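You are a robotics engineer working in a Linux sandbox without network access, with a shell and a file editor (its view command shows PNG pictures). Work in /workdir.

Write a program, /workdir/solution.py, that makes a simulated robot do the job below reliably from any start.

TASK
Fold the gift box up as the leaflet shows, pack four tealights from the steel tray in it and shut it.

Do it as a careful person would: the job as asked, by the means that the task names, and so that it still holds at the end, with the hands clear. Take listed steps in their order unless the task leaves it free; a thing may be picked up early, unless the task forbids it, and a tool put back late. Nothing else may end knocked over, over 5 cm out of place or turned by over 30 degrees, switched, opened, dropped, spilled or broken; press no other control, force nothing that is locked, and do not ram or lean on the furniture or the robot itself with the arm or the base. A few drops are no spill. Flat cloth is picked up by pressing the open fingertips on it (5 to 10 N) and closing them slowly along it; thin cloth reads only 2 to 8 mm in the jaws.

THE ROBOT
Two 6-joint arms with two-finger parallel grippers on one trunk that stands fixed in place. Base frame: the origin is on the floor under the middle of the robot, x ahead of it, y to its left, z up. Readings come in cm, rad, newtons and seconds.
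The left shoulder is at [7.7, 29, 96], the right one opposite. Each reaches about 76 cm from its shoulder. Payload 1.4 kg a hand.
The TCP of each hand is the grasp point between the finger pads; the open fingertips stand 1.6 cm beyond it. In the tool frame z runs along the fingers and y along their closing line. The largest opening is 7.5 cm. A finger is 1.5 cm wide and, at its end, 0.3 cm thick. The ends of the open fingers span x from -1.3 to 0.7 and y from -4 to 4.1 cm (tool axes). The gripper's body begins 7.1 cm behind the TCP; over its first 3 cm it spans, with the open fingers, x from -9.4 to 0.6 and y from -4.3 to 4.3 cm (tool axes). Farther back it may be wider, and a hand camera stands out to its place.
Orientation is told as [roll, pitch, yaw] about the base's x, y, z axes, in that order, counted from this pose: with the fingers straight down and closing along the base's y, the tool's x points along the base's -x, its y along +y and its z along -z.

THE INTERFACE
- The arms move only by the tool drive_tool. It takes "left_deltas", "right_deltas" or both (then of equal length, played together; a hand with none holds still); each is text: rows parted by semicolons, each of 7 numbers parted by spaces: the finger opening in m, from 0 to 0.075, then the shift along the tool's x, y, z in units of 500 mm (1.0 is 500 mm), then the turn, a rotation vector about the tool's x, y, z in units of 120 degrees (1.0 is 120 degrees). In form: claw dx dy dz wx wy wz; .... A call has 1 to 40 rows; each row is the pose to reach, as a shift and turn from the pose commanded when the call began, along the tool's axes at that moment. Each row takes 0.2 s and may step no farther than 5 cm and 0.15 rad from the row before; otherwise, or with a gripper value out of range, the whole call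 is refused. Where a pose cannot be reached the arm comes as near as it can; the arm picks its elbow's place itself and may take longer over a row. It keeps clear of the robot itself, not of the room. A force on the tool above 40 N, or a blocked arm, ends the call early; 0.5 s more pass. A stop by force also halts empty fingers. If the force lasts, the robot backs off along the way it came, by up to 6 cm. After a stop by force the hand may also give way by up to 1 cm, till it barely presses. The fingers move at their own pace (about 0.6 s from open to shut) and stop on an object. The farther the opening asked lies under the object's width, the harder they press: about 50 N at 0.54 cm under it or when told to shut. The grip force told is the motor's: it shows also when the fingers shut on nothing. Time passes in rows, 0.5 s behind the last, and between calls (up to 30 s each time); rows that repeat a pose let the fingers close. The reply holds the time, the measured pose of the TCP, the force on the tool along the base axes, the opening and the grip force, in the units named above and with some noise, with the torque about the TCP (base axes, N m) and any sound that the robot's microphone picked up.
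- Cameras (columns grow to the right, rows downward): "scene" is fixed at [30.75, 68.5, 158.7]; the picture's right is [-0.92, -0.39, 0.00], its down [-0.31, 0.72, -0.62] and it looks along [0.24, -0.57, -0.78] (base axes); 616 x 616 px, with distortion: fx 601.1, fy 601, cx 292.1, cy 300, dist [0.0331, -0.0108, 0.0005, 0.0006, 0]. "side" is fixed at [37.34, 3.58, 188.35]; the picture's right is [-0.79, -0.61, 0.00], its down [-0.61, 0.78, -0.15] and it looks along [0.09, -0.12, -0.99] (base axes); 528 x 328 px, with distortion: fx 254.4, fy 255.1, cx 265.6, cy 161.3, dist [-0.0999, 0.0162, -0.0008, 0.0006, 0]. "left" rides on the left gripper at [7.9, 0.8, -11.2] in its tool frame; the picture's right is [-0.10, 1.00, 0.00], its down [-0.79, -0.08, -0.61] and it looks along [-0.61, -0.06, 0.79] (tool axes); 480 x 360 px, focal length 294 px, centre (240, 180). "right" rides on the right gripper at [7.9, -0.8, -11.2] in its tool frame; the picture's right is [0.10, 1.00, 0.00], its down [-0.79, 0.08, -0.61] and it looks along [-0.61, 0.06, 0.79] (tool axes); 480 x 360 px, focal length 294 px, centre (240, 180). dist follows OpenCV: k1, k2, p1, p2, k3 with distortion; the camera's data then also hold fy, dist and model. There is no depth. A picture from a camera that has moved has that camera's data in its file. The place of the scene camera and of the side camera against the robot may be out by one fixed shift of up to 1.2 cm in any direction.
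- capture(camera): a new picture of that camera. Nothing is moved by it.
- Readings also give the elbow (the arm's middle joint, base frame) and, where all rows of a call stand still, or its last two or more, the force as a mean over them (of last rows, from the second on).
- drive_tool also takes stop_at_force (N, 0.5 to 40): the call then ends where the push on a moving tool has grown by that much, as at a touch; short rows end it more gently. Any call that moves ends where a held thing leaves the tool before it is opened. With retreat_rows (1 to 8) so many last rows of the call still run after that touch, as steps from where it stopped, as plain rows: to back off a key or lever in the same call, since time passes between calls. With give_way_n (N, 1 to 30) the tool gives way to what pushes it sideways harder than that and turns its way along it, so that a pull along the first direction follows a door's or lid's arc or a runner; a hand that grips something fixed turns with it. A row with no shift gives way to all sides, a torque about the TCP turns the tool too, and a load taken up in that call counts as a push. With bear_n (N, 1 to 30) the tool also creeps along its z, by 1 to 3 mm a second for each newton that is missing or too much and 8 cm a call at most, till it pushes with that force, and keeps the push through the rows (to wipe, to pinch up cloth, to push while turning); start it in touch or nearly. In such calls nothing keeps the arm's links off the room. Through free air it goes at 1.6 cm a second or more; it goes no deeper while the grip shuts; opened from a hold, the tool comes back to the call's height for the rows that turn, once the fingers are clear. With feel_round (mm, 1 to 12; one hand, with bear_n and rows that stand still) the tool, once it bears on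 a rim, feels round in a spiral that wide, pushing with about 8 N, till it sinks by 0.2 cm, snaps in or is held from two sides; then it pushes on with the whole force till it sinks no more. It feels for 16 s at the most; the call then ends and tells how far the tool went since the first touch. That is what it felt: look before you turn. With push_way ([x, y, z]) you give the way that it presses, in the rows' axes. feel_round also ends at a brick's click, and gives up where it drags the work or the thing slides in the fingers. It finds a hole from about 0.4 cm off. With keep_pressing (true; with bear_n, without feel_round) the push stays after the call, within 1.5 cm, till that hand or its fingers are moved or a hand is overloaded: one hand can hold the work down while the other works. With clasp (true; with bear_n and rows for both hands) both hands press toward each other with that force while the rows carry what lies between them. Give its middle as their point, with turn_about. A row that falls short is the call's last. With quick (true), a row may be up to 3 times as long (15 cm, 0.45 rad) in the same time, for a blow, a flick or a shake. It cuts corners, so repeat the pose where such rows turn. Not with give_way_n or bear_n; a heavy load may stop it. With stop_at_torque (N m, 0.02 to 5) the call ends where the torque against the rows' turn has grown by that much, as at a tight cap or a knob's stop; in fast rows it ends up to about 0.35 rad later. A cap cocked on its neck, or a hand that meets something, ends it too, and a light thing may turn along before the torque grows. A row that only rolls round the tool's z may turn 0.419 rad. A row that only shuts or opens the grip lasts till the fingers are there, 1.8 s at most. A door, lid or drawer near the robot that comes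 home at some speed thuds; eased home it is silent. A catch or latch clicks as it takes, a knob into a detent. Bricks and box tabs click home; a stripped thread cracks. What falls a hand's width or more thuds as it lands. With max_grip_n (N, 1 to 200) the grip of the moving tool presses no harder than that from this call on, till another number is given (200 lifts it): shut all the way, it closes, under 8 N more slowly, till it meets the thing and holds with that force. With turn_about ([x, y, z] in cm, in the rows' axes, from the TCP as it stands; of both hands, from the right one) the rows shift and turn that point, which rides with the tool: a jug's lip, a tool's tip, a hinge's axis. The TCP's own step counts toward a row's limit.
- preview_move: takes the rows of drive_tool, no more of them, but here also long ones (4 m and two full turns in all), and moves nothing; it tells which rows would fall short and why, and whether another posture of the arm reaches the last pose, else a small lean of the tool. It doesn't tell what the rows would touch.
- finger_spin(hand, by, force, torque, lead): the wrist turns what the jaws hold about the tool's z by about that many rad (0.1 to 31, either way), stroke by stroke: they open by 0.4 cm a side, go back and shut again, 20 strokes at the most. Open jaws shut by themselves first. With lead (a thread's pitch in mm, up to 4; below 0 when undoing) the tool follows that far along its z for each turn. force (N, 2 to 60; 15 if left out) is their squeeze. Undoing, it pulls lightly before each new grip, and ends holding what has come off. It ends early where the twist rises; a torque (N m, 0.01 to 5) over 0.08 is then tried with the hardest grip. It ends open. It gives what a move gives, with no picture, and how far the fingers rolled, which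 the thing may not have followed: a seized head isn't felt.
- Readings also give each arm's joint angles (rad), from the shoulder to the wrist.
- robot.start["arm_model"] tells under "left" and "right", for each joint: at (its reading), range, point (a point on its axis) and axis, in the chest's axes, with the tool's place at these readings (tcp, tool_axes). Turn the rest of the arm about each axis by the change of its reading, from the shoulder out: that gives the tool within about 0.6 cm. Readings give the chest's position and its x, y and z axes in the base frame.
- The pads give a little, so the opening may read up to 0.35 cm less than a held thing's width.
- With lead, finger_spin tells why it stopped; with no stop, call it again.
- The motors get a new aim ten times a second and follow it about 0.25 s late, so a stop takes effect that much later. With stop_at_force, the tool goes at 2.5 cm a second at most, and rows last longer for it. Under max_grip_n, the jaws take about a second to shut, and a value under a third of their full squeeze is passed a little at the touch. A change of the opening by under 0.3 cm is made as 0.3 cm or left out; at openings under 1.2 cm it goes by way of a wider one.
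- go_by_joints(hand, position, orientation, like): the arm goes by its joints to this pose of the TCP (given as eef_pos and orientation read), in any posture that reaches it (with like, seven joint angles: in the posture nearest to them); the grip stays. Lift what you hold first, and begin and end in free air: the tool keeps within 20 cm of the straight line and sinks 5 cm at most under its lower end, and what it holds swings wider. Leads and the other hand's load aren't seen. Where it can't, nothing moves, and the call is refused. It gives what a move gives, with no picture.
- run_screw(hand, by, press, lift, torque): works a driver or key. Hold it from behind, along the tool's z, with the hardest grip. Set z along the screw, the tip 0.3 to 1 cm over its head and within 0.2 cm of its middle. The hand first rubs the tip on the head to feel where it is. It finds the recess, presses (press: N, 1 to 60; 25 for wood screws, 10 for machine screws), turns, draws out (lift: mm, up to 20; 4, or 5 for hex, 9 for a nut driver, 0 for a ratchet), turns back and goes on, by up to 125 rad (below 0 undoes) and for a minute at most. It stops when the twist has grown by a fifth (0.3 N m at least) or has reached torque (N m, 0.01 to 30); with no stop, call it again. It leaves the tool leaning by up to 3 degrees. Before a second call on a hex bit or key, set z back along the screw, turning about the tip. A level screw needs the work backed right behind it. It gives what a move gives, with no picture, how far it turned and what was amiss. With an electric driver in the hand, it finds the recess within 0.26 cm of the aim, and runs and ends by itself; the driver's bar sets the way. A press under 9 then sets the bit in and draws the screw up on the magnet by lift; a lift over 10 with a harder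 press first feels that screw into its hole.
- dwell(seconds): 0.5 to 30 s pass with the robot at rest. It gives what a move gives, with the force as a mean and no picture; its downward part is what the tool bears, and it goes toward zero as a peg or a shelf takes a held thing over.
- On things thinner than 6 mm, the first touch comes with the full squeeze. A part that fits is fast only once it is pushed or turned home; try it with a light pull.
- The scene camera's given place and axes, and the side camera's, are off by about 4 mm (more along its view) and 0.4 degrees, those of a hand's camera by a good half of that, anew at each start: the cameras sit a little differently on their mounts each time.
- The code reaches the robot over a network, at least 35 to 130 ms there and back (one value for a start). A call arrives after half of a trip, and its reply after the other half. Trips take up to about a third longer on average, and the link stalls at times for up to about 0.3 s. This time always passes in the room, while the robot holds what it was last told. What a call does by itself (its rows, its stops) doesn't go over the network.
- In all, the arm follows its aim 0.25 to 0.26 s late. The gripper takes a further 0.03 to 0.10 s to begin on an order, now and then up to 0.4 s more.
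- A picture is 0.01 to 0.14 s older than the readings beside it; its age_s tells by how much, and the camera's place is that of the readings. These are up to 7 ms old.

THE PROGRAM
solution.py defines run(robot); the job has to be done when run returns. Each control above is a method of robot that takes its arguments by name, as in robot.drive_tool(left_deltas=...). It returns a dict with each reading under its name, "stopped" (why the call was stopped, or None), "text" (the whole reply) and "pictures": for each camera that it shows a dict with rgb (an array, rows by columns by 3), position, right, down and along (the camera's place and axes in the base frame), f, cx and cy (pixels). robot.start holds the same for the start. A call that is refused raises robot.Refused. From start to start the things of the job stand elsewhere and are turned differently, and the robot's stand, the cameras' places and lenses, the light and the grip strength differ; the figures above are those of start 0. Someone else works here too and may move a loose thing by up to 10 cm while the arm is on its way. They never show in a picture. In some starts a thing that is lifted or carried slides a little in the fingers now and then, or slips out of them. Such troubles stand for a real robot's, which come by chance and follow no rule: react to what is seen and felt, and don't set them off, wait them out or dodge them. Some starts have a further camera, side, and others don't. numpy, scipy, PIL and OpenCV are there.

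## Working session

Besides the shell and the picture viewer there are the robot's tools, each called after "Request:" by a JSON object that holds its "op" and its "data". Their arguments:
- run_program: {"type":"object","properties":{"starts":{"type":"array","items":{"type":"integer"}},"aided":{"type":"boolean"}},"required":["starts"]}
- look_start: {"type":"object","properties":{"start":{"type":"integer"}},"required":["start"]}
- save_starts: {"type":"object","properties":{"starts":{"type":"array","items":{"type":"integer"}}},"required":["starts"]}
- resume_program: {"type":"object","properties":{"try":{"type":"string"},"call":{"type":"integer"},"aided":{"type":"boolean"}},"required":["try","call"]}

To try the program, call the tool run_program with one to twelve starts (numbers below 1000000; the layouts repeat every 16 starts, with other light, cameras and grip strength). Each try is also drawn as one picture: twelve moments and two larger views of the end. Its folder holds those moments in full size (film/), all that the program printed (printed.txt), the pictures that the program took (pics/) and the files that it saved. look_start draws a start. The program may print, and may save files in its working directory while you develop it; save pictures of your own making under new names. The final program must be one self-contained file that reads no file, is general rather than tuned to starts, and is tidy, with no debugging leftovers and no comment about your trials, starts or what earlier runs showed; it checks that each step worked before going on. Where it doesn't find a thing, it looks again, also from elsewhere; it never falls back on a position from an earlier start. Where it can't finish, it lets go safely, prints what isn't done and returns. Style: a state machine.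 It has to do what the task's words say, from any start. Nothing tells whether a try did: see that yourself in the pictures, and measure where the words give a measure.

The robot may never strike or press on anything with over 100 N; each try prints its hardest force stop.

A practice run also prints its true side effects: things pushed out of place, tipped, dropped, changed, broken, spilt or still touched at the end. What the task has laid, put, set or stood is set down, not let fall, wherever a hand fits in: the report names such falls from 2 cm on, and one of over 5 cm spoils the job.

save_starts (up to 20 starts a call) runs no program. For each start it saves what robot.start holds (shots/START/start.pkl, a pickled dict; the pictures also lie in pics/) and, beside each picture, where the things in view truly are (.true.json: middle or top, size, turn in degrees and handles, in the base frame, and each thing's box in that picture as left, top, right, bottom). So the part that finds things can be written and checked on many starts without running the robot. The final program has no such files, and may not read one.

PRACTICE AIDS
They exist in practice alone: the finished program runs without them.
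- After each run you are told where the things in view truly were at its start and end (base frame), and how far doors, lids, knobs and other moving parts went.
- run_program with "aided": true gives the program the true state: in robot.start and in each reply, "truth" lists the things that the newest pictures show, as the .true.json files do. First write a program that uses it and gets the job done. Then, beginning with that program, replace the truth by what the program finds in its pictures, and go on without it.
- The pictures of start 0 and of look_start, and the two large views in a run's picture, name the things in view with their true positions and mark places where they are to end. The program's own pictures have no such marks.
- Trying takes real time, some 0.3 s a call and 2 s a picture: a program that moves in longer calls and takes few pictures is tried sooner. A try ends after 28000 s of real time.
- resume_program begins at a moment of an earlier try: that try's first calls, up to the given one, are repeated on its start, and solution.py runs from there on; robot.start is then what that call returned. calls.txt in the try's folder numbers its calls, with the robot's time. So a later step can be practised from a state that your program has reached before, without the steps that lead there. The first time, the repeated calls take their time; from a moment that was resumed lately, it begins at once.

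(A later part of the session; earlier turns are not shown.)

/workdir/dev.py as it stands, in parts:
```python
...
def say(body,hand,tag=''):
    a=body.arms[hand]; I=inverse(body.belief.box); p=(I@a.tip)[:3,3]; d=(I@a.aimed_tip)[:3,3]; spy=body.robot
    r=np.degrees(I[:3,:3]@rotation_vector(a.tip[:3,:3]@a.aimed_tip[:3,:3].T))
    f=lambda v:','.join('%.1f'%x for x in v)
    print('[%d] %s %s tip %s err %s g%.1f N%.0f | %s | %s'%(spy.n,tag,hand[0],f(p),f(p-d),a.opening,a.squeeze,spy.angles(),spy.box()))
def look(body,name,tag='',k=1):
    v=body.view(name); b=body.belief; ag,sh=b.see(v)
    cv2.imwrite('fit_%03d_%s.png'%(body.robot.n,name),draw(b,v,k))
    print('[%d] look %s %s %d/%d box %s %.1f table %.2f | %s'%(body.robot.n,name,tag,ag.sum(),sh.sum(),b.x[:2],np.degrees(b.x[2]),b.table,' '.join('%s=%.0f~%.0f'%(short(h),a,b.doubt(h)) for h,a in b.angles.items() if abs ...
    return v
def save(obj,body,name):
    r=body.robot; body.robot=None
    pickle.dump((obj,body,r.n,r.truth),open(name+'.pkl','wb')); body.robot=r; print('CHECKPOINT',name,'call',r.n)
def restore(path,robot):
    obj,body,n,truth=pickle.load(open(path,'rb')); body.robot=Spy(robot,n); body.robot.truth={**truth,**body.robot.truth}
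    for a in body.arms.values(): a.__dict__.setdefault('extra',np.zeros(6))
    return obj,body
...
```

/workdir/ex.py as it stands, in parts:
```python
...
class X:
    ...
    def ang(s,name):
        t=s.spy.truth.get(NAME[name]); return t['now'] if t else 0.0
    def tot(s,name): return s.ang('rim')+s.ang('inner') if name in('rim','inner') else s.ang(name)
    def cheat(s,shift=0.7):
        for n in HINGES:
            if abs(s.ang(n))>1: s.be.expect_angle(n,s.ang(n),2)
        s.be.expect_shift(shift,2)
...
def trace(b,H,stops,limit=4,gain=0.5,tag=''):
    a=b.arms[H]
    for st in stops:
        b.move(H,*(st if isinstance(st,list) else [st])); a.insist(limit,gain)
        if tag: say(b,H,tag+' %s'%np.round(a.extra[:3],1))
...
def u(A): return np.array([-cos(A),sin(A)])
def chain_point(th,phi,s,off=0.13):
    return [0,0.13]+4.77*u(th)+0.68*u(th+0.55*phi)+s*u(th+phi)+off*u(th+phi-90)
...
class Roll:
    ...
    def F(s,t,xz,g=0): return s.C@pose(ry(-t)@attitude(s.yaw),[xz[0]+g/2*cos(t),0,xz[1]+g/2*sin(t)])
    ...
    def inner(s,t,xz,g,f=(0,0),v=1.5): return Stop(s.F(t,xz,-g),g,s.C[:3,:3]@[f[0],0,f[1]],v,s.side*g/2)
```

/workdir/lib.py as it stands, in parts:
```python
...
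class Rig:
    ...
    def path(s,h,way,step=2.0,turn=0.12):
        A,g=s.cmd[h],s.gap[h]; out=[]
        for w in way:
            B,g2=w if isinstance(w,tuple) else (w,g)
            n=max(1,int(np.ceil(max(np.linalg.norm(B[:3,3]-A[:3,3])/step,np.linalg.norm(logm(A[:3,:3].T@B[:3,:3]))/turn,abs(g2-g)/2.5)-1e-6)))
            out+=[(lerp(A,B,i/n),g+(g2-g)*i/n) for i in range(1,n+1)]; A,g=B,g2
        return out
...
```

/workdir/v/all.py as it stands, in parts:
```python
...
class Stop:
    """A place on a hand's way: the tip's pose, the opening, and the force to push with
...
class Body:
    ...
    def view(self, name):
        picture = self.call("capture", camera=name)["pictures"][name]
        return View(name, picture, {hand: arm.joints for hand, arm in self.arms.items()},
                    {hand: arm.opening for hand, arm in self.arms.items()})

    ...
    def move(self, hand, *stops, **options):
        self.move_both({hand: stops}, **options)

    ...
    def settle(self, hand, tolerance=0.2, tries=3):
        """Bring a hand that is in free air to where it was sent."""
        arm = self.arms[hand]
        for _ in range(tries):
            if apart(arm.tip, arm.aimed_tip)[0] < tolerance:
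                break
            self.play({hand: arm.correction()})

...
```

```bash
cd /workdir; cat ex.py; cat solution.py; cat dev.py
```

```text
from dev import *
L,R=HANDS
class X:
    def __init__(s,b): s.b=b; s.be=b.belief; s.spy=b.robot
    def ang(s,name):
        t=s.spy.truth.get(NAME[name]); return t['now'] if t else 0.0
    def tot(s,name): return s.ang('rim')+s.ang('inner') if name in('rim','inner') else s.ang(name)
    def cheat(s,shift=0.7):
        for n in HINGES:
            if abs(s.ang(n))>1: s.be.expect_angle(n,s.ang(n),2)
        s.be.expect_shift(shift,2)
    def goto(s,H,name,along):
        b=s.b; a=b.arms[H]; C=crease_frame(s.be,name,along); yaw=best_yaw(a,C)
        b.swing(H,C@pose(attitude(yaw,0),[-1,0,14])); s.cheat(); look(b,H); return yaw
    def pinch(s,H,name,along,r,yaw,d=None,tmax=30,end=None,N=16,P=30,hold=0,top=None,step=1):
        b=s.b; a=b.arms[H]; be=s.be; spy=s.spy
        C=crease_frame(be,name,along)
        b.move(H,Stop(C@pose(attitude(yaw,0),[-1,0,8]),7.5)); s.cheat(); look(b,H)
        C=crease_frame(be,name,along); a0=max(0,s.tot(name))
        dmax=7.0-r*cos(a0)-(0.3 if a0>5 else 0); d=dmax if d is None else min(d,dmax)
        side=np.sign((attitude(yaw)[:,1])[0]); t0=0
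        def S(t,g,P,share=1.0,gap=None,v=1.0):
            return Stop(C@pose(ry(t+t0)@attitude(yaw,0),[d-g/2*cos(t),0,0.26+g/2*sin(t)]),gap,[0,0,-P],v,side*g/2*share)
        def state():
            m=inverse(C)@a.tip; y=m[:3,1]*side
            return -np.degrees(np.arcsin(y[2])),m[:3,3]+y*a.opening/2
        def txt():
            t,p=state(); return '%.0f(g%.2f N%.0f t%.0f x%.1f P%.0f)'%(s.tot(name),a.opening,a.squeeze,t,p[0],spy.last[H+'_force'][2])
        b.move(H,Stop(C@pose(attitude(yaw,0),[d-3.75,0,1]),7.5)); b.settle(H)
        b.move(H,S(-2,7.5,0,v=0.7),S(-2,7.5,20,0)); print('%s yaw %d a0 %.0f d %.2f: down %s'%(name,yaw,a0,d,txt()),end=' ')
        t0=state()[0]+2; g0=d+r*cos(a0); sh=0.4 if a0<5 else 0.9
        rows=a.commands(a.steps([S(-2,7.5,26,sh)]))
        rows+=[(q[0],max(0,g0-2.0)) for q in a.commands(a.steps([S(-2,g0,26,sh)]*5))]
        b.play({H:rows},max_grip_n=N); a.gap=g0-2; print('catch',txt(),end=' ')
        if a0<5: d=a.opening-r
        ov=r*sin(a0)
        def geom(A):
            x,z=d+r*cos(A),r*sin(A); c=np.hypot(x,z)
            return np.degrees(np.arctan2(z,x)-np.arcsin(ov/c))-2*max(0,1-(A-a0)/30),np.sqrt(c*c-ov*ov)
        path=[]
        for A in np.arange(a0,top or 120,5):
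            t,g=geom(A)
            if t>tmax: break
            path.append((t,g))
            if A-t>65: break
        if end is not None:
            t,g=path[-1]; gend=max(0.25,d*cos(t)+r*cos(end-t)+0.26)
            for gg in np.linspace(g,gend,7)[1:]: path.append((t,gg))
        for i in range(0,len(path),step):
            try: b.move(H,*[S(t,g,P,gap=max(0,g-2,path[-1][1]-0.3 if end else 0),v=0.6) for t,g in path[i:i+step]]); print(txt(),end=' ')
            except Stopped: t,g=state()[0],a.opening; hold=0; break
            t,g=path[min(i+step,len(path))-1]
        for h in range(hold if a.opening<g+0.6 else 0): b.wait(15); print('hold',txt(),end=' ')
        a.gap=a.opening; b.move(H,S(t,6.5,P*0.6,gap=6.5,v=0.5),S(t,6.5,0))
        m=S(t,6.5,0); m.tip=m.tip@pose(place=(0,0,-5)); b.move(H,m,Stop(C@pose(attitude(yaw,0),[-1,0,9]),7.5))
        b.view(H); print('\n   -> rest',spy.angles(),spy.box())
    def park(s,H):
        a=s.b.arms[H]; m=a.aimed_tip.copy(); m[2,3]=max(m[2,3],s.be.table+13); s.b.move(H,Stop(m,speed=4))
        k=1 if H==L else -1
        s.b.swing(H,pose(attitude(0),[30,42*k,94]))
    def hold(s,H,xy,att,P=15,see=True):
        b=s.b
        b.swing(H,s.be.box@pose(att,[*xy,13]))
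        if see: look(b,H)
        B=s.be.box
        b.move(H,Stop(b.arms[H].aimed_tip,0),max_grip_n=200)
        b.move(H,Stop(B@pose(att,[*xy,2]),0,speed=4),Stop(B@pose(att,[*xy,0.2]),speed=1),Stop(B@pose(att,[*xy,0.2]),0,[0,0,-P]))
        say(b,H,'holding')
    def unhold(s,H):
        a=s.b.arms[H]; m=a.aimed_tip.copy(); s.b.move(H,Stop(m)); s.park(H)

def leaning(yaw,toward,lean): return rz(toward)@ry(lean)@rz(-toward)@attitude(yaw)
def spheres_of(arm,tip,near=None):
    q=arm.solve(tip,near)+arm.belief.offsets(arm.hand); d,an=apart(tip,arm.chain.tip(q))
    return arm_spheres(arm.chain,q)+(d+10*an,)
def gap_between(A,B): return (np.linalg.norm(A[0][:,None]-B[0],axis=2)-A[1][:,None]-B[1]).min()
def card_points(be,angles=None):
    P=panel_poses(be.box,angles or be.angles); p=np.vstack([apply(P[n],PANELS[n].samples) for n in NAMES]); return p[p[:,2]>be.table+1]
def choose_hold(b,H,places,others,cards):
    be=b.belief; a=b.arms[H]; o=b.arms[L if H==R else R]; O=[spheres_of(o,t) for t in others]; print('other shortfall',np.round([x[2] for x in O],1))
    O=(np.vstack([x[0] for x in O]),np.concatenate([x[1] for x in O])); best=[]
    for xy in places:
        p=apply(be.box,[*xy,0.2]); off=p-a.chain.points[0]; bearing=np.degrees(np.arctan2(off[1],off[0]))
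        for roll in (-90,-45,0,45,90):
            for tw,lean in [(0,0)]+[(t,l) for t in (-60,-30,0,30,60) for l in (20,35)]:
                T=pose(leaning(bearing+roll,bearing+180+tw,lean),p); S=spheres_of(a,T)
                g1=gap_between(S,O); g2=min(gap_between((S[0][1:],S[1][1:]),(cards,np.zeros(len(cards)))),(S[0][3:,2]-S[1][3:]).min()-be.table)
                best.append((min(g1,4)+2*min(g2,1.5)-5*S[2]-0.02*lean-0.005*abs(roll),xy,roll,tw,lean,round(float(g1),1),round(float(g2),1),round(float(S[2]),1),T))
    best=max(best,key=lambda t:t[0]); print('hold',best[1:-1]); return best[-1]
def hold_at(x,H,T,P=22):
    b=x.b; B0=x.be.box; up=lambda h: pose(place=(0,0,h))@x.be.box@inverse(B0)@T
    b.swing(H,up(11)); b.move(H,Stop(b.arms[H].aimed_tip,0),max_grip_n=200); look(b,H)
    b.move(H,Stop(up(2),speed=4),Stop(up(0),speed=1),Stop(up(0),0,[0,0,-P])); say(b,H,'holding')
def flatten(s,H,name,along,r,yaw,target,d=5.2,t1=28,N=25,P=26,hold=0):
    b=s.b; a=b.arms[H]; be=s.be; spy=s.spy
    C=crease_frame(be,name,along)
    b.move(H,Stop(C@pose(attitude(yaw,0),[0.5,0,9]),7.5)); s.cheat(); look(b,H)
    C=crease_frame(be,name,along); a0=max(0,s.tot(name)); d=min(d,6.7-r*cos(a0)); side=np.sign((attitude(yaw)[:,1])[0]); t0=0
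    def S(t,g,P,share=1.0,gap=None,v=1.0):
        return Stop(C@pose(ry(t+t0)@attitude(yaw,0),[d-g/2*cos(t),0,0.26+g/2*sin(t)]),gap,[0,0,-P],v,side*g/2*share)
    def state():
        m=inverse(C)@a.tip; y=m[:3,1]*side
        return -np.degrees(np.arcsin(y[2])),m[:3,3]+y*a.opening/2
    def txt():
        t,p=state(); return '%.0f(g%.2f N%.0f t%.0f x%.1f P%.0f)'%(s.tot(name),a.opening,a.squeeze,t,p[0],spy.last[H+'_force'][2])
    b.move(H,Stop(C@pose(attitude(yaw,0),[d-3.75,0,1]),7.5)); b.settle(H)
    b.move(H,S(-2,7.5,0,v=0.7),S(-2,7.5,20,0),max_grip_n=N); print('%s yaw %d a0 %.0f d %.2f: down %s'%(name,yaw,a0,d,txt()),end=' ')
    t0=state()[0]+2
    def gap(A,t):
        if A-t<90: return d*cos(t)+r*cos(A-t)-0.25
        return (d*sin(A)+0.13*(1+cos(A))-0.3*cos(A-t))/sin(A-t)-0.4
    b.move(H,S(0,7.5,P),S(5,gap(a0,5),P,gap=gap(a0,5)))
    for A in np.linspace(a0,target,5)[1:]:
        t=min(t1,5+(A-a0)*0.5); g=gap(A,t); b.move(H,S(t,g,P,gap=g,v=0.6)); print('%.0f:'%A,txt(),end=' ')
    for h in range(hold): b.wait(15); print('hold',txt(),end=' ')
    b.move(H,S(t,7.5,P*0.6,gap=7.5,v=0.5),S(10,7.5,P*0.3),S(10,7.5,0))
    m=S(10,7.5,0); m.tip=m.tip@pose(place=(0,0,-5)); b.move(H,m,Stop(C@pose(attitude(yaw,0),[0.5,0,9]),7.5))
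    b.view(H); print('\n   -> rest',spy.angles(),spy.box())
def carry(s,H,name,goal,along=0):
    b=s.b; be=s.be; a=b.arms[H]; C=crease_frame(be,name,along); yaw=best_yaw(a,C,tilts=(0,))
    G=pose(attitude(yaw),[0,0,1.8]); up=pose(place=(0,0,7))
    b.swing(H,C@pose(place=(0,0,11))@G); b.move(H,Stop(C@up@G,4)); s.cheat(0.3); look(b,H); C=crease_frame(be,name,along)
    b.move(H,Stop(C@pose(place=(0,0,4))@G),Stop(C@G,speed=1.5)); b.settle(H); b.move(H,Stop(C@G,0),Stop(C@G,0),max_grip_n=25); say(b,H,'gripped')
    held=inverse(a.tip)@be.box; T=pose(rz(goal[2]),[goal[0],goal[1],be.table]); way=T@inverse(be.box)@C@G; lift=pose(place=(0,0,0.3))
    b.move(H,Stop(lift@C@G),Stop(lift@way,speed=1.5),Stop(way)); b.settle(H); now=a.tip@held; say(b,H,'carried')
    b.move(H,Stop(way,4),Stop(way,4),Stop(up@way)); be.expect_shift(0.5,2,now); s.cheat(0); look(b,H); print(s.spy.box())
def ear_way(b,H,name,box=None):
    be=b.belief; a=b.arms[H]; k=1 if name[-1]=='+' else -1; f=-1 if 'front' in name else 1; ang=dict(be.angles); box=be.box if box is None else box
    rad=4.2 if f<0 else 3.8
    def at(A,off=0,z=1.2):
        ang[name]=A; P=panel_poses(box,ang)[name]; p=apply(P,[k*(8.15+1.0),f*(8.32+rad),-off]); n=-P[:3,2]; p[2]=be.table+z
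        out=np.degrees(np.arctan2(n[1],n[0])); o=p-a.chain.points[0]; bearing=np.degrees(np.arctan2(o[1],o[0]))
        mid=np.degrees(np.arctan2(*(f*box[1::-1,1]))); rel=wrap(mid-bearing)+(wrap(out-mid) if A>90 else 0); fin=np.clip(rel,-108,108)
        att=leaning(bearing+fin,out,np.interp(A,[110,135],[0,22])*sin(min(90,abs(rel-fin)*1.5))); g=np.interp(A,[100,120],[4,0])
        sd=np.sign(k*box[:3,0]@attitude(mid)[:,1])
        return Stop(pose(att,p)@pose(place=(-0.7,-sd*g/2,0)),g,speed=1.5)
    return at
def trace(b,H,stops,limit=4,gain=0.5,tag=''):
    a=b.arms[H]
    for st in stops:
        b.move(H,*(st if isinstance(st,list) else [st])); a.insist(limit,gain)
        if tag: say(b,H,tag+' %s'%np.round(a.extra[:3],1))
def ear(s,H,name,end=155,air=False):
    b=s.b; be=s.be; a=b.arms[H]; at=ear_way(b,H,name); a0=be.angles[name]; up=lambda m,h: Stop(pose(place=(0,0,h))@m.tip,m.gap,speed=1.5)
    b.swing(H,up(at(a0,1.5),10).tip); b.move(H,Stop(a.aimed_tip,at(a0).gap),max_grip_n=200); s.cheat(0.3); look(b,H); at=ear_way(b,H,name); a0=be.angles[name]
    if air:
        b.move(H,up(at(a0,1.5),6)); b.settle(H)
        for As in ((0,15,30,40),(55,70,85,100),(115,130,145,155)): b.move(H,*[up(at(A),6) for A in As]); say(b,H,'air')
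    b.move(H,up(at(a0,1.5),5),at(a0,1.5)); b.settle(H)
    trace(b,H,[[at(A-10),at(A)] for A in (15,40,65,90,112,134,end)]+[at(end)],tag='e')
    m=at(115); a.extra[:]=0
    b.move(H,at(end-20),m,up(m,8)); s.cheat(0.3); b.view(H); say(b,H,'rest')
def u(A): return np.array([-cos(A),sin(A)])
def chain_point(th,phi,s,off=0.13):
    return [0,0.13]+4.77*u(th)+0.68*u(th+0.55*phi)+s*u(th+phi)+off*u(th+phi-90)
def nudge(s,H,name,along=-2,to=0.5):
    b=s.b; be=s.be; a=b.arms[H]; C=crease_frame(be,name,along); yaw=best_yaw(a,C,tilts=(0,)); r=4.75*cos(min(90,s.ang(name)))
    P=lambda x,z,v=2.5: Stop(C@pose(attitude(yaw),[x+2,0,z]),4,speed=v)
    b.swing(H,P(-r-1.5,11).tip); b.move(H,P(-r-1.5,7),P(-r-1.5,3.2),P(-r-0.5,3.2)); trace(b,H,[P(-0.2,3.2,1),P(to,3.2,1)],tag='n'); b.wait(5); a.extra[:]=0
    b.move(H,P(-1.7,3.2,1),P(-1.7,9)); b.view(H); say(b,H,'nudged')
class Roll:
    def __init__(s,b,H):
        s.C=crease_frame(b.belief,'front',0); s.yaw=best_yaw(b.arms[H],s.C); s.side=np.sign(attitude(s.yaw)[0,1])
    def F(s,t,xz,g=0): return s.C@pose(ry(-t)@attitude(s.yaw),[xz[0]+g/2*cos(t),0,xz[1]+g/2*sin(t)])
    def outer(s,t,xz,g,f=(0,0),v=1.5): return Stop(s.F(t,xz,g),g,s.C[:3,:3]@[f[0],0,f[1]],v,-s.side*g/2)
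    def inner(s,t,xz,g,f=(0,0),v=1.5): return Stop(s.F(t,xz,-g),g,s.C[:3,:3]@[f[0],0,f[1]],v,s.side*g/2)
import sys; sys.path.insert(0,'/workdir')
from ex import *
def run(robot):
    _,b=restore('/workdir/runs/037_start4/nick.pkl',robot); x=X(b); be=b.belief; a=b.arms[L]
    nudge(x,L,'side-'); nudge(x,L,'side+')
    b.robot.only=('front','rim','inner','s+','s-','fe+','fe-')
    r=Roll(b,L); b.swing(L,r.F(0,(-13,12))); x.cheat(0.3); look(b,L); r=Roll(b,L)
    save(None,b,'nudged')
    b.move(L,r.outer(55,(-12.5,5),7.5,v=3),r.outer(55,(-11.5,1.2),7.5)); b.settle(L)
    b.move(L,r.outer(55,(-11.5,0.25),7.5,(0,-4),1)); say(b,L,'down')
    trace(b,L,[r.outer(55,(-9.5,0.25),7.5,(2,-4),1),r.outer(55,(-8.3,0.25),7.5,(2,-4),1)],limit=3,tag='in'); a.extra[:]=0
    for th,phi in ((15,18),(30,25),(45,33),(60,45),(68,56),(70,70),(62,88),(48,105)):
        trace(b,L,[r.outer(55,chain_point(th,phi,3.0),7.5,1.3*u(th+phi+90))],tag='%d %d'%(th,phi))
    b.wait(10); a.extra[:]=0
    p=chain_point(48,105,3.0); b.move(L,r.outer(55,p+[-3,1.5],7.5),r.outer(55,p+[-7,2.5],7.5)); x.cheat(0.3); look(b,L); say(b,L,'rest')
    save(None,b,'pass1'); b.view('scene')
"""Development helpers (not part of the solution)."""
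import glob, pickle, os, sys
SRC=''.join(open(f).read() for f in sorted(glob.glob('/workdir/src/*.py')))
exec(compile(SRC,'/workdir/v/all.py','exec'),globals())
open('/workdir/v/all.py','w').write(SRC)
np.set_printoptions(linewidth=220,suppress=True,precision=2)
TRUE={'front wall':'front','wall top':'rim','inner wall':'inner','back wall':'back','lid':'lid','lid flap':'flap','right side':'side+','left side':'side-','right front ear':'front ear+','left front ear':'front ear-','right back ear':'back ear+','left back ear':'back ear-','right lid wing':'wing+','left lid wing':'wing-'}
def short(n): return n.replace('front ear','fe').replace('back ear','be').replace('side','s').replace('wing','w')
class Spy:
    """Wraps the robot: counts calls, keeps the truth."""
    def __init__(s,robot,n=0):
        s.only=(); s.r=robot; s.start=robot.start; s.Refused=robot.Refused; s.n=n; s.truth={}; s.lights=[]; s.last=robot.start; s.note(robot.start)
    def note(s,r):
        if 't' in r: s.last=r
        for t in r.get('truth') or []: s.truth[t['name']]=dict(t,n=s.n)
        if r.get('truth'): s.lights=[t for t in r['truth'] if t['name']=='tealight']
        txt=[l for l in r.get('text','').split('\n') if any(w in l for w in('short','sound','stop','clear')) and 'so far' not in l]
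        if txt or r.get('stopped'): print('   [%d] !!'%s.n,[t[:150] for t in txt] or r.get('stopped'))
    def __getattr__(s,k):
        def f(**a):
            s.n+=1; r=getattr(s.r,k)(**a); s.note(r); return r
        return f
    def angles(s): return ' '.join('%s=%.0f%s'%(short(TRUE[n[9:]]),t['now'],'' if t['n']==s.n else '?') for n,t in sorted(s.truth.items()) if 'now' in t and abs(t['now'])>1.5 and (not s.only or short(TRUE[n[9:]]) in s.only))
    def box(s):
        b=s.truth.get('gift box'); return '' if not b else '%.1f %.1f %.0f'%(*b['centre'][:2],b['yaw'])+(' tilt %s'%b['tilt'] if b['tilt'] else '')
def draw(belief,view,k=1):
    im=cv2.resize(view.rgb[:,:,::-1],None,fx=k,fy=k,interpolation=cv2.INTER_CUBIC).copy()
    pix,nor,idx,backed,_,_=belief.edge_rows(view)
    if len(pix):
        off,ok=view.find_edges(pix,nor,backed,3); ok&=np.abs(off)<1.5
        for a,c,o in zip(pix,backed,ok): cv2.circle(im,tuple(((a+.5)*k*8).astype(int)-4),9,((255,0,0) if c else (0,160,0)) if o else (0,0,255),-1,cv2.LINE_AA,3)
    return im
def say(body,hand,tag=''):
    a=body.arms[hand]; I=inverse(body.belief.box); p=(I@a.tip)[:3,3]; d=(I@a.aimed_tip)[:3,3]; spy=body.robot
    r=np.degrees(I[:3,:3]@rotation_vector(a.tip[:3,:3]@a.aimed_tip[:3,:3].T))
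    f=lambda v:','.join('%.1f'%x for x in v)
    print('[%d] %s %s tip %s err %s g%.1f N%.0f | %s | %s'%(spy.n,tag,hand[0],f(p),f(p-d),a.opening,a.squeeze,spy.angles(),spy.box()))
def look(body,name,tag='',k=1):
    v=body.view(name); b=body.belief; ag,sh=b.see(v)
    cv2.imwrite('fit_%03d_%s.png'%(body.robot.n,name),draw(b,v,k))
    print('[%d] look %s %s %d/%d box %s %.1f table %.2f | %s'%(body.robot.n,name,tag,ag.sum(),sh.sum(),b.x[:2],np.degrees(b.x[2]),b.table,' '.join('%s=%.0f~%.0f'%(short(h),a,b.doubt(h)) for h,a in b.angles.items() if abs(a)>2)))
    return v
def save(obj,body,name):
    r=body.robot; body.robot=None
    pickle.dump((obj,body,r.n,r.truth),open(name+'.pkl','wb')); body.robot=r; print('CHECKPOINT',name,'call',r.n)
def restore(path,robot):
    obj,body,n,truth=pickle.load(open(path,'rb')); body.robot=Spy(robot,n); body.robot.truth={**truth,**body.robot.truth}
    for a in body.arms.values(): a.__dict__.setdefault('extra',np.zeros(6))
    return obj,body
START=int(os.getcwd().split('start')[-1]) if 'start' in os.getcwd() else -1
if START>=0: sys.stdout=open('log.txt','w',buffering=1)
def rebase(b,robot,n):
    """Continue with an older belief from a later moment."""
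    b.robot.n=n
    for h,a in b.arms.items():
        a.read(robot.start); a.gap=a.opening
        if a.tip[2,3]>b.belief.table+2: b.swing(h,a.tip)
NAME={v:'gift box '+k for k,v in TRUE.items()}
def crease_frame(be,name,along):
    """x: inward, z: up, origin on the table under the crease."""
    p=PANELS[name]; out=np.cross([0,0,1],p.axis)
    m=pose(np.c_[-out,np.cross([0,0,1],-out),[0,0,1]],[*p.pivot[:2],0])
    m[:3,3]+=np.abs(p.axis)*along
    return be.poses()[p.parent]@m
def best_yaw(arm,C,x=0,tilts=(0,35)):
    best=[]
    for yaw in (90,-90):
        cost=0
        for t in tilts:
            T=C@pose(ry(t)@attitude(yaw,0),[x,0,1]); q=arm.solve(T); d,an=arm.shortfall(T)
            cost+=d+10*an+0.3*abs(q[5])
        best.append((cost,yaw))
    return min(best)[1]
```

```bash
cd /workdir; cat src/c_pictures.py src/d_belief.py
```

```text
# ---------------------------------------------------------------- pictures

class View:
    """A picture with its lens, and the arm readings that go with it."""

    def __init__(self, name, picture, joints, gaps):
        self.name, self.joints, self.gaps = name, joints, gaps
        self.rgb = picture["rgb"]
        axes = np.c_[picture["right"], picture["down"], picture["along"]]
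        self.told = pose(Rotation.from_matrix(axes).as_matrix(), picture["position"])
        self.focal = np.array([picture["f"], picture.get("fy", picture["f"])])
        self.centre = np.array([picture["cx"], picture["cy"]]) - 0.5
        self.dist = picture.get("dist")
        light = np.log(cv2.GaussianBlur(self.rgb.astype(np.float32), (0, 0), 0.7) + 8)
        # Red over blue, red over green and brightness, all as logarithms.
        self.tones = np.dstack([light[..., 0] - light[..., 2], light[..., 0] - light[..., 1],
                                light.mean(-1)])
        self.card = self.card_tone()

    def card_tone(self):
        tones = self.tones.reshape(-1, 3)[::7]
        warm, red, bright = tones.T
        brown = (warm > 0.25) & (warm < 0.85) & (red > 0.08) & (red < 0.33) & (bright > 4.3)
        if brown.sum() < 30:
            return np.array([0.48, 0.18, 5.0])
        tone = np.array([np.percentile(warm[brown], 70, method="nearest"), 0, 0])
        for _ in range(3):
            tone = np.median(tones[brown & (np.abs(warm - tone[0]) < 0.09)], 0)
        return tone

    def is_card(self, tones):
        warm, red, bright = np.moveaxis(tones - self.card, -1, 0)
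        return (warm > -0.15) & (warm < 0.35) & (np.abs(red - 0.02) < 0.11) & (bright > -1.3)

    def distortion(self, xy):
        k1, k2, p1, p2, k3 = self.dist
        x, y = xy[..., 0], xy[..., 1]
        r = np.minimum(x * x + y * y, 3.0)
        gain = k1 * r + k2 * r ** 2 + k3 * r ** 3
        return np.stack([x * gain + 2 * p1 * x * y + p2 * (r + 2 * x * x),
                         y * gain + p1 * (r + 2 * y * y) + 2 * p2 * x * y], -1)

    def project(self, camera, points):
        local = apply(inverse(camera), points)
        xy = local[..., :2] / np.maximum(local[..., 2:], 1e-3)
        if self.dist is not None:
            xy = xy + self.distortion(xy)
        return np.where(local[..., 2:] > 1, xy * self.focal + self.centre, -1e4)

    def rays(self, camera, pixels):
        seen = xy = (np.asarray(pixels, float) - self.centre) / self.focal
        if self.dist is not None:
            for _ in range(8):
                xy = seen - self.distortion(xy)
        return xy @ camera[:3, :2].T + camera[:3, 2]

    def inside(self, pixels, margin=4):
        size = np.array(self.rgb.shape[1::-1])
        return ((pixels > margin) & (pixels < size - 1 - margin)).all(-1)

    def sample(self, pixels):
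        pixels = pixels.astype(np.float32)
        return cv2.remap(self.tones, pixels[..., 0], pixels[..., 1], cv2.INTER_LINEAR,
                         borderMode=cv2.BORDER_REPLICATE)

    def card_edges(self, camera, poses):
        """The card's edges that should show: points, pixels, outward normals in the picture,
        panel indices, and whether more card lies behind them."""
        parts = [(apply(poses[name], panel.samples), panel.tangents @ poses[name][:3, :3].T,
                  np.tile(poses[name][:3, 2], (len(panel.samples), 1)),
                  np.full(len(panel.samples), i)) for i, (name, panel) in enumerate(PANELS.items())]
        points, tangents, faces, index = (np.concatenate(part) for part in zip(*parts))
        sight = points - camera[:3, 3]
        from_above = (sight * faces).sum(1) < 0
        from_outside = (sight * np.cross(tangents, faces)).sum(1) < 0
        points = points + faces * CARD * (from_above != from_outside)[:, None]
        pixels = self.project(camera, points)
        keep = self.inside(pixels)
        points, tangents, index, pixels, from_above = (
            a[keep] for a in (points, tangents, index, pixels, from_above))
        along = self.project(camera, points + 0.05 * tangents) - pixels
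        along /= np.linalg.norm(along, axis=1)[:, None] + 1e-9
        normals = np.c_[-along[:, 1], along[:, 0]] * np.where(from_above, 1, -1)[:, None]
        probes = np.vstack([pixels + step * normals for step in (-1.0, 2.5, 5.0)])
        hit, depth = (a.reshape(3, -1)
                      for a in first_hits(poses, camera[:3, 3], self.rays(camera, probes)))
        free = (hit[1] < 0) & (hit[2] < 0)
        backed = (hit[1] >= 0) & (hit[2] >= 0) & (depth[1] > depth[0] + 2.0)
        keep = (hit[0] == index) & (free | backed)
        return points[keep], pixels[keep], normals[keep], index[keep], backed[keep]

    def find_edges(self, pixels, normals, backed, reach):
        """How far along its normal each edge is found, and whether it is found."""
        steps = np.arange(-reach - 3, reach + 3.01, 0.5)
        lines = pixels[:, None] + steps[:, None] * normals[:, None]
        along = np.c_[-normals[:, 1], normals[:, 0]][:, None]
        tones = sum(self.sample(lines + k * along) for k in (-1.5, 0, 1.5)) / 3
        near = (tones[:, :-12] + tones[:, 2:-10]) / 2
        far = (tones[:, 12:] + tones[:, 10:-2]) / 2
        change = tones[:, 8:-4] - tones[:, 4:-8]
        steps = steps[6:-6]
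        onto_table = (self.is_card(near) & (near[..., 0] - far[..., 0] > 0.1)
                      & (far[..., 2] > self.card[2] - 0.7))
        onto_card = self.is_card(near) & self.is_card(far)
        score = np.where(backed[:, None], onto_card * np.abs(change[..., 2]) * 1.4,
                         onto_table * (change[..., 2] - 0.8 * change[..., 0]))
        best = np.argmax(score * (1 - 0.4 * (steps / reach) ** 2), 1)
        peak = np.clip(best, 1, len(steps) - 2)
        a, b, c = (score[np.arange(len(pixels)), peak + k] for k in (-1, 0, 1))
        fine = np.clip(0.5 * (c - a) / np.maximum(2 * b - a - c, 1e-6), -0.5, 0.5)
        return steps[peak] + 0.5 * fine, (best == peak) & (b > 0.1)

    def find_fingertip(self, expected):
        """The end of a dark finger that enters the picture from below, or None."""
        left, top = np.round(expected).astype(int) - 16
        bright = self.tones[top:top + 40, left:left + 33, 2]
        dark, ground = np.percentile(bright[-6:], 20), np.median(bright[:8])
        if ground - dark < 0.7 or bright[:5].min() < ground - 0.35:
            return None
        labels, _ = ndimage.label(np.exp(bright) < (np.exp(dark) + np.exp(ground)) / 2)
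        rows, columns = np.nonzero(labels == np.bincount(labels[-1][labels[-1] > 0]).argmax())
        end = columns[rows <= rows.min() + 3]
        if np.ptp(end) > 13:
            return None
        return np.array([left + end.mean(), top + rows.min() - 0.5])


# ---------------------------------------------------------------- belief

class Belief:
    """An iterated Kalman filter over the box's place, its creases, the table's height,
    and the errors of the joint readings and of the cameras' mounts."""

    PLACE, TABLE, ANGLES, JITTER = slice(0, 3), 3, slice(4, 18), slice(18, 24)
    OFFSETS = {"left": slice(24, 30), "right": slice(30, 36)}
    MOUNTS = {"left": slice(36, 42), "right": slice(42, 48),
              "scene": slice(48, 54), "side": slice(54, 60)}
    JITTER_SPREAD = [0.1] * 3 + [0.004] * 3

    def __init__(self, chains):
        self.chains = chains
        self.x = np.zeros(60)
        spread = np.zeros(60)
        spread[self.PLACE], spread[self.TABLE] = [2, 2, 0.05], 2.0
        spread[self.ANGLES], spread[self.JITTER] = 0.002, self.JITTER_SPREAD
        for hand in HANDS:
            spread[self.OFFSETS[hand]] = np.radians([1.0, 2.0, 2.5, 3.5, 2.0, 2.5])
            spread[self.MOUNTS[hand]] = [0.2, 0.2, 0.3] + [0.005] * 3
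        for name in ("scene", "side"):
            spread[self.MOUNTS[name]] = [0.8, 0.8, 1.0] + [0.007] * 3
        self.cov = np.diag(spread ** 2)

    # -- what is believed

    @property
    def table(self):
        return self.x[self.TABLE]

    @property
    def box(self):
        return pose(rotation([0, 0, self.x[2]]), [self.x[0], self.x[1], self.table])

    @property
    def angles(self):
        return dict(zip(HINGES, np.degrees(self.x[self.ANGLES])))

    def poses(self):
        return panel_poses(self.box, self.angles)

    def doubt(self, hinge):
        i = self.ANGLES.start + HINGES.index(hinge)
        return np.degrees(np.sqrt(self.cov[i, i]))

    def offsets(self, hand):
        return self.x[self.OFFSETS[hand]]

    def camera(self, view):
        """The camera's pose, and how each unknown would move it."""
        twists = np.zeros((len(self.x), 6))
        mount, jitter = self.x[self.MOUNTS[view.name]], self.x[self.JITTER]
        camera = view.told @ pose(rotation(mount[3:]), mount[:3])
        if view.name in HANDS:
            chain, q = self.chains[view.name], view.joints[view.name]
            tip, points, axes = chain.forward(q + self.offsets(view.name))
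            camera = tip @ pose(rotation(jitter[3:]), jitter[:3]) @ inverse(chain.tip(q)) @ camera
            twists[self.OFFSETS[view.name]] = np.c_[np.cross(points, axes), axes]
            twists[self.JITTER] = twists_at(tip[:3, :3], tip[:3, 3])
        twists[self.MOUNTS[view.name]] = twists_at(camera[:3, :3], camera[:3, 3])
        return camera, twists

    # -- what is expected after a deed

    def reset(self, index, value, spread):
        self.x[index] = value
        self.cov[index, :] = self.cov[:, index] = 0
        index = np.arange(len(self.x))[index]
        self.cov[index, index] = np.square(spread)

    def expect_angle(self, hinge, degrees, spread):
        self.reset(self.ANGLES.start + HINGES.index(hinge), np.radians(degrees), np.radians(spread))

    def expect_shift(self, spread, degrees, box=None):
        if box is not None:
            self.x[self.PLACE] = box[0, 3], box[1, 3], np.arctan2(box[1, 0], box[0, 0])
        self.cov[:3, :3] += np.diag([spread, spread, np.radians(degrees)]) ** 2

    # -- what is measured

    def measure(self, jacobian, residual, noise):
        jacobian = np.atleast_2d(jacobian)
        total = jacobian @ self.cov @ jacobian.T + noise ** 2 * np.eye(len(jacobian))
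        gain = np.linalg.solve(total, jacobian @ self.cov).T
        self.x += gain @ np.atleast_1d(residual)
        self.cov -= gain @ jacobian @ self.cov
        self.cov = (self.cov + self.cov.T) / 2

    def see_fingertips(self, view):
        """The hand's own fingertips show how its camera sits."""
        half = view.gaps[view.name] / 2
        for y in ([0.0] if half < 0.05 else [-half - 0.17, half + 0.17] if half > 2 else []):
            tip = self.chains[view.name].tip(view.joints[view.name])
            corner = apply(tip, [0.62, y, -0.1])
            mount = self.x[self.MOUNTS[view.name]]

            def pixel(m):
                return view.project(view.told @ pose(rotation(m[3:]), m[:3]), corner)

            found = view.find_fingertip(pixel(mount))
            if found is not None:
                jacobian = np.zeros((2, len(self.x)))
                jacobian[:, self.MOUNTS[view.name]] = np.transpose(
                    [(pixel(mount + 1e-3 * e) - pixel(mount)) / 1e-3 for e in np.eye(6)])
                self.measure(jacobian, found - pixel(mount), 1.5)

    def hidden(self, view, camera, points):
        """Which points lie behind an arm, or behind the viewing hand's own fingers."""
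        hidden = np.zeros(len(points), bool)
        sight = points - camera[:3, 3]
        for hand in HANDS:
            if hand == view.name:
                continue
            centres, radii = arm_spheres(self.chains[hand], view.joints[hand] + self.offsets(hand))
            centres = centres - camera[:3, 3]
            share = np.clip(sight @ centres.T / (sight ** 2).sum(1)[:, None], 0, 1)
            miss = np.linalg.norm(sight[:, None] * share[..., None] - centres, axis=2)
            hidden |= (miss < radii).any(1)
        return hidden

    def edge_rows(self, view):
        """The edges that should show, with how each unknown would move them in the picture."""
        camera, camera_twists = self.camera(view)
        poses = self.poses()
        edges = view.card_edges(camera, poses)
        clear = ~self.hidden(view, camera, edges[0])
        points, pixels, normals, index, backed = (a[clear] for a in edges)
        slope = np.stack([((view.project(camera, points + 0.01 * e) - pixels) * normals).sum(1)
                          for e in np.eye(3)], 1) / 0.01
        lever = np.c_[slope, np.cross(points, slope)]
        jacobian = -lever @ camera_twists.T
        jacobian[:, :4] = lever @ twists_at(np.eye(3), self.box[:3, 3])[[0, 1, 5, 2]].T
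        axes = np.array([poses[h][:3, :3] @ PANELS[h].axis for h in HINGES])
        pivots = np.array([apply(poses[h], PANELS[h].pivot) for h in HINGES])
        jacobian[:, self.ANGLES] = lever @ np.c_[np.cross(pivots, axes), axes].T * MOVES_WITH[index]
        noise = np.hypot(1.0, 0.15 * np.linalg.norm(slope, axis=1)) * np.where(backed, 1.5, 1)
        return pixels, normals, index, backed, jacobian, noise

    def see(self, view):
        """Fit the card's edges in a picture. Returns, per panel, the edge points that agree
        with the fit and those that should show."""
        if view.name in HANDS:
            self.see_fingertips(view)
        self.reset(self.JITTER, 0, self.JITTER_SPREAD)
        prior, information, cov = self.x.copy(), np.linalg.inv(self.cov), self.cov
        for widest in (45, 32, 22, 15, 10, 7, 5, 3, 3):
            pixels, normals, index, backed, jacobian, noise = self.edge_rows(view)
            if len(pixels) < 6:
                self.x = prior
                return np.zeros(len(NAMES)), np.zeros(len(NAMES))
            doubt = np.sqrt(((jacobian @ self.cov) * jacobian).sum(1))
            reach = int(np.clip(3 * np.percentile(doubt, 90), 3, widest))
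            offsets, found = view.find_edges(pixels, normals, backed, reach)
            found &= np.abs(offsets) < 3 * doubt + 3
            width = np.minimum(3 * doubt + 3, reach)
            step = np.zeros(len(prior))
            for share in (1, 0.6, 0.4, 0.3):
                miss = offsets - jacobian @ step
                weight = (found / (1 + (miss / (share * width)) ** 2) ** 2
                          / np.maximum(noise, width / 3) ** 2)
                cov = np.linalg.inv(information + jacobian.T @ (jacobian * weight[:, None]))
                step = cov @ (jacobian.T @ (weight * offsets) - information @ (self.x - prior))
            self.x += step
        self.cov = (cov + cov.T) / 2
        agree = found & (np.abs(offsets - jacobian @ step) < 1.5)
        return (np.bincount(index[agree], minlength=len(NAMES)),
                np.bincount(index, minlength=len(NAMES)))


# Spheres that cover the hand: x, y, z from the fingertips, and a radius.
HAND_SPHERES = np.array([
    (-0.5, 0, -1, 1.3), (-1.5, 0, -3.5, 2.5), (-2, 0, -7, 3.5), (-6.5, 0, -7, 3.5),
    (-2, 3, -9, 3), (-2, -3, -9, 3), (-7, 3, -9, 3), (-7, -3, -9, 3),
    (-4.4, 0, -13, 3.5), (-4.4, 0, -17, 3.8), (2, 0, -12.8, 1.2), (5, 0, -12.8, 1.2),
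    (7.9, 0, -12.8, 2.2)])


def arm_spheres(chain, q):
    tip, points, _ = chain.forward(q)
    links = [a + (b - a) * share for a, b in zip(points[1:4], points[2:5])
             for share in np.linspace(0, 1, 6)]
    return (np.vstack([apply(tip, HAND_SPHERES[:, :3]), links]),
            np.r_[HAND_SPHERES[:, 3], np.full(len(links), 4.5)])
```

```bash
cd /workdir; cut -c1-260 runs/038_start4/log.txt; ls runs/038_start4 runs/038_start4/pics | head -60; cat mont.py
```

```text
[285] n [-0.4 -0.2  1.4] l tip -6.5,-2.2,2.5 err -0.2,-0.2,-0.7 g3.9 N0 | inner=5? fe-=76 s-=91 be+=-8 fe+=81 s+=81 | 41.8 11.9 180
[286] n [-1.2 -0.4  2.6] l tip -6.3,-2.1,2.7 err -0.7,-0.1,-0.5 g3.9 N1 | inner=5? fe-=76 s-=92 be+=-8 fe+=81 s+=81 | 41.8 11.9 180
[289] nudged l tip -8.0,-1.9,8.6 err -0.1,0.1,-0.4 g3.9 N0 | inner=5? fe-=76 s-=84 be+=-8 fe+=81 s+=81 | 41.8 11.9 180
[292] n [ 0.3 -0.1 -0.3] l tip 6.8,-2.3,3.2 err 0.4,-0.3,0.0 g3.9 N0 | inner=5? fe-=76 s-=84 be+=-8 fe+=81 s+=84 | 41.8 11.9 180
[293] n [ 0.6 -0.3 -0.6] l tip 6.1,-2.3,3.3 err 0.4,-0.3,0.1 g3.9 N1 | inner=5? fe-=76 s-=84 be+=-8 fe+=81 s+=92 | 41.8 11.9 180
[296] nudged l tip 7.6,-2.0,9.0 err -0.3,-0.0,0.0 g3.9 N0 | inner=5? fe-=76 s-=84 be+=-8 fe+=81 s+=86 | 41.8 11.9 180
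[298] look left  67/83 box [42.58 12.36] -179.5 table 74.01 | inner=6~2 s+=86~2 fe+=81~2 be+=-8~2 s-=85~1 fe-=76~1
CHECKPOINT nudged call 298
[300] down l tip 0.2,-18.0,3.0 err 0.2,-0.0,-0.3 g7.5 N0 | inner=5 fe-=76 s-=84? fe+=81 s+=86 | 41.8 12.0 180
[301] in [ 0.  -1.5 -0.3] l tip -0.1,-16.9,3.1 err -0.1,-0.9,-0.2 g7.5 N0 | inner=5 fe-=76 s-=84? fe+=81 s+=86 | 41.8 12.0 180
[302] in [-0.2 -2.5 -0.4] l tip -0.3,-15.4,3.1 err -0.3,-0.6,-0.2 g7.5 N0 | inner=6 fe-=76 s-=84? fe+=81 s+=86 | 41.8 12.0 180
[303] 15 18 [0.1 1.  0.9] l tip 0.2,-14.0,5.8 err 0.2,0.3,-0.4 g7.5 N0 | front=14 inner=12 fe-=76 s-=84? fe+=81 s+=86 rim=7 | 41.8 12.0 180
[304] 30 25 [0.3 1.  1.8] l tip 0.2,-13.2,7.7 err 0.2,-0.3,-0.7 g7.5 N0 | front=24 inner=13 fe-=76 s-=84? fe+=81 s+=86 rim=8 | 41.8 12.0 180 tilt 1
[305] 45 33 [0.5 0.9 1.9] l tip 0.2,-11.0,9.9 err 0.2,-0.1,-0.2 g7.5 N0 | front=46 inner=13 fe-=79 s-=84? fe+=82 s+=85 rim=8 | 41.9 12.0 180 tilt 1
[306] 60 45 [0.7 0.2 1.7] l tip 0.0,-8.6,10.9 err 0.0,-0.3,-0.0 g7.5 N0 | front=67 inner=13 fe-=84 s-=84? fe+=86 s+=84 rim=8 | 41.9 12.0 180
[307] 68 56 [0.7 0.1 1.8] l tip 0.0,-6.7,10.7 err 0.0,-0.1,-0.2 g7.5 N0 | front=81 inner=13 fe-=87 s-=84? fe+=88 s+=83 rim=8 | 41.9 12.0 180
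[308] 70 70 [ 0.5 -0.1  1.8] l tip -0.2,-5.8,10.3 err -0.2,-0.1,-0.1 g7.5 N0 | front=89 inner=12 fe-=90 s-=84? fe+=90 s+=83 rim=7 | 41.9 12.0 180
[309] 62 88 [ 0.3 -0.1  1.3] l tip -0.3,-5.9,10.1 err -0.3,0.1,0.4 g7.5 N0 | front=90 inner=12 fe-=90 s-=79 fe+=90 s+=83 rim=7 | 41.9 12.0 180
[310] 48 105 [-0.1  0.2  1.3] l tip -0.2,-6.7,9.0 err -0.2,0.2,0.1 g7.5 N0 | front=87 inner=9 fe-=89 s-=79 fe+=89 s+=83 rim=4 | 41.9 12.0 180
[313] look left  97/128 box [42.38 12.66] -179.9 table 74.00 | front=46~1 rim=2~2 inner=8~2 s+=83~2 fe+=82~2 be+=-8~2 s-=79~2 fe-=77~1
[313] rest l tip -0.3,-13.7,11.5 err -0.2,-0.1,0.1 g7.5 N0 | front=47 inner=8 fe-=77 s-=79? fe+=82 s+=83 rim=2 | 41.9 12.0 180
CHECKPOINT pass1 call 313
runs/038_start4:
calls.txt
film
film.png
fit_298_left.png
fit_313_left.png
log.txt
nudged.pkl
pass1.pkl
pics
printed.txt
solution.py

runs/038_start4/pics:
330_left.json
330_left.png
338_left.json
338_left.png
345_left.json
345_left.png
347_left.json
347_left.png
363_left.json
363_left.png
364_scene.json
364_scene.png
import sys, cv2, numpy as np
# mont.py out cols scale files...
out,cols,k=sys.argv[1],int(sys.argv[2]),float(sys.argv[3]); ims=[]
for f in sys.argv[4:]:
    im=cv2.resize(cv2.imread(f),None,fx=k,fy=k,interpolation=cv2.INTER_CUBIC if k>1 else cv2.INTER_AREA)
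    cv2.putText(im,f.split('/')[-1][:-4],(4,14),0,0.5,(0,255,255),1); ims.append(im)
H=max(i.shape[0] for i in ims); W=max(i.shape[1] for i in ims); rows=-(-len(ims)//cols)
o=np.zeros((rows*H,cols*W,3),np.uint8)
for n,i in enumerate(ims): o[n//cols*H:n//cols*H+i.shape[0],n%cols*W:n%cols*W+i.shape[1]]=i
cv2.imwrite(out,o)
```

View /workdir/start0/pics/000_scene.png

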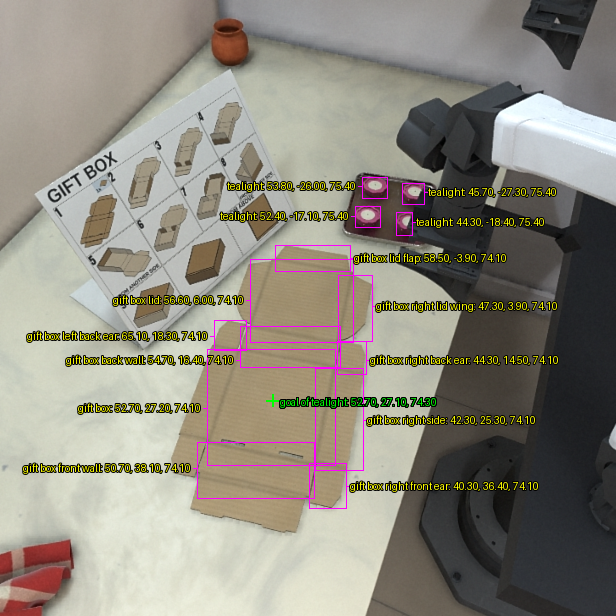

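```bash
cd /workdir; cat >> ex.py <<'EOF'
def rake(x,H,r):
    b=x.b; a=b.arms[H]; th0=x.ang('front'); ph0=x.tot('inner')
    def edge(th,phi): return chain_point(th,phi,4.68)-1.1*u(125)-[0.3,0]
    e=edge(th0,ph0)
    b.move(H,r.inner(-15,e+[-1.5,4],4.5,v=2.5),r.inner(-15,e+[-1.2,0],4.5),max_grip_n=200); b.settle(H)
    for th,phi in ((th0+3,ph0+10),(58,38),(66,57)):
        trace(b,H,[r.inner(-15,edge(th,phi),4.5,1.3*u(th+phi+110))],tag='%d %d'%(th,phi))
    for th,phi,t in ((73,73,-8),(79,88,5),(83,102,18),(85,120,15),(87,138,10),(88,156,5),(89,170,2)):
        p=chain_point(th,phi,3.5,0.2); n=u(th-90); g=(0.13-(p-[0,0.13])@n)/(-(np.array([cos(t),sin(t)])@n))
        g=max(g,4.5) if phi<95 else g
        trace(b,H,[r.inner(t,p,g,2.2*u(min(th+phi+90,260)),1)],limit=6,tag='%d %d g%.1f'%(th,phi,g))
    b.move(H,r.inner(0,(0.4,1.6),0,(2,0)),r.inner(0,(0.4,1.6),0,(2,0))); say(b,H,'squeezed')
    trace(b,H,[r.inner(0,(0.6,1.6),0,(2,0))]*2,limit=6,tag='push'); a.extra[:]=0
    b.move(H,r.inner(0,(1.9,1.8),3),r.inner(0,(1.9,9),3)); x.cheat(0.3); look(b,H); say(b,H,'rest')
EOF
cat > solution.py <<'EOF'
import sys; sys.path.insert(0,'/workdir')
from ex import *
def run(robot):
    _,b=restore('/workdir/runs/038_start4/pass1.pkl',robot); x=X(b); be=b.belief; a=b.arms[L]
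    r=Roll(b,L)
    b.move(L,Stop(r.F(40,(-9,14))),Stop(r.F(-15,(-10,13))))
    rake(x,L,r)
    save(None,b,'rolled'); b.view('scene')
EOF
```

```text
(no output)
```

Request:
{"op": "resume_program", "data": {"try": "038_start4", "call": 313, "aided": true}}

```text
start 4: the program ran to its end; ended at 668 s after 20 calls; force stops 0; side effects: gift is still touched; gift inner is still touched; picture: runs/039_start4/film.png
truly, at the start (base frame, cm): gift box middle [36.0, 14.0, 74.1], turned -172.0 degrees; tealight middle [29.7, -34.6, 75.4], turned 81.0 degrees; gift box inside top [36.0, 13.8, 74.3], turned -172.0 degrees; tealight middle [41.8, -36.0, 75.4], turned 61.0 degrees; tealight middle [35.9, -29.2, 75.4], turned 101.0 degrees; tealight middle [35.6, -41.4, 75.4], turned 41.0 degrees; steel tray middle [35.7, -35.3, 74.6], turned -139.0 degrees; gift box right lid wing middle [29.5, -9.1, 74.1], turned to 0.0 degrees (shut 90.0, open 0.0); gift box right back ear middle [27.1, 1.6, 74.1], turned to 0.0 degrees (shut 90.0, open 0.0); gift box lid middle [39.0, -7.5, 74.1], turned to 0.0 degrees (shut 90.0, open 0.0); gift box back wall middle [37.5, 3.0, 74.1], turned to -0.0 degrees (shut 90.0, open 0.0); gift box right side middle [25.5, 12.5, 74.1], turned to 0.0 degrees (shut 90.0, open 0.0); gift box lid flap middle [40.4, -17.5, 74.1], turned to 0.0 degrees (shut 90.0, open 0.0); gift box left lid wing middle [48.5, -6.5, 74.1], turned to 0.0 degrees (shut 90.0, open 0.0); gift box left back ear middle [47.9, 4.5, 74.1], turned to 0.0 degrees (shut 90.0, open 0.0); gift box right front ear middle [24.0, 23.6, 74.1], turned to -0.0 degrees (shut 90.0, open 0.0)
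truly, at the end (base frame, cm): gift box middle [41.9, 12.0, 74.1], turned 180.0 degrees; tealight middle [29.7, -34.6, 75.4], turned 81.0 degrees; gift box inside top [41.9, 11.8, 74.3], turned 180.0 degrees; tealight middle [41.8, -36.0, 75.4], turned 61.0 degrees; tealight middle [35.9, -29.2, 75.4], turned 101.0 degrees; tealight middle [35.6, -41.4, 75.4], turned 41.0 degrees; gift box inner wall middle [42.0, 20.4, 81.2], turned to 9.0 degrees (shut 90.0, open 0.0); gift box back wall middle [41.9, 0.9, 74.1], turned to 0.1 degrees (shut 90.0, open 0.0); gift box right back ear middle [33.1, 1.1, 76.5], turned to -8.0 degrees (shut 90.0, open 0.0); gift box wall top middle [42.0, 22.0, 79.0], turned to 45.3 degrees (shut 90.0, open 0.0); gift box front wall middle [42.0, 21.4, 76.5], turned to 72.1 degrees (shut 90.0, open 0.0); gift box right side middle [33.6, 12.1, 76.6], turned to 84.9 degrees (shut 90.0, open 0.0); gift box right front ear middle [36.5, 20.5, 76.8], turned to 87.0 degrees (shut 90.0, open 0.0); gift box left front ear middle [47.4, 20.5, 76.8], turned to 86.8 degrees (shut 90.0, open 0.0); gift box left back ear middle [50.2, 0.9, 76.5], turned to 0.7 degrees (shut 90.0, open 0.0); gift box lid middle [41.8, -9.6, 74.2], turned to -0.1 degrees (shut 90.0, open 0.0)
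truly, parts that move: gift box right lid wing turns from 90 (shut) to 0 (open) degrees: 0 at the start, 0 to 0.1 on the way, 0.1 at the end; gift box right back ear turns from 90 (shut) to 0 (open) degrees: 0 at the start, -8 to 0 on the way, -8 at the end; gift box lid turns from 90 (shut) to 0 (open) degrees: 0 at the start, -0.1 to 0 on the way, -0.1 at the end; gift box back wall turns from 90 (shut) to 0 (open) degrees: -0 at the start, -0 to 1.4 on the way, 0.1 at the end; gift box right side turns from 90 (shut) to 0 (open) degrees: 0 at the start, 0 to 91.7 on the way, 84.9 at the end; gift box lid flap turns from 90 (shut) to 0 (open) degrees: 0 at the start, 0 to 0 on the way, 0 at the end; gift box left lid wing turns from 90 (shut) to 0 (open) degrees: 0 at the start, 0 to 0 on the way, 0 at the end; gift box left back ear turns from 90 (shut) to 0 (open) degrees: 0 at the start, 0 to 0.7 on the way, 0.7 at the end
```

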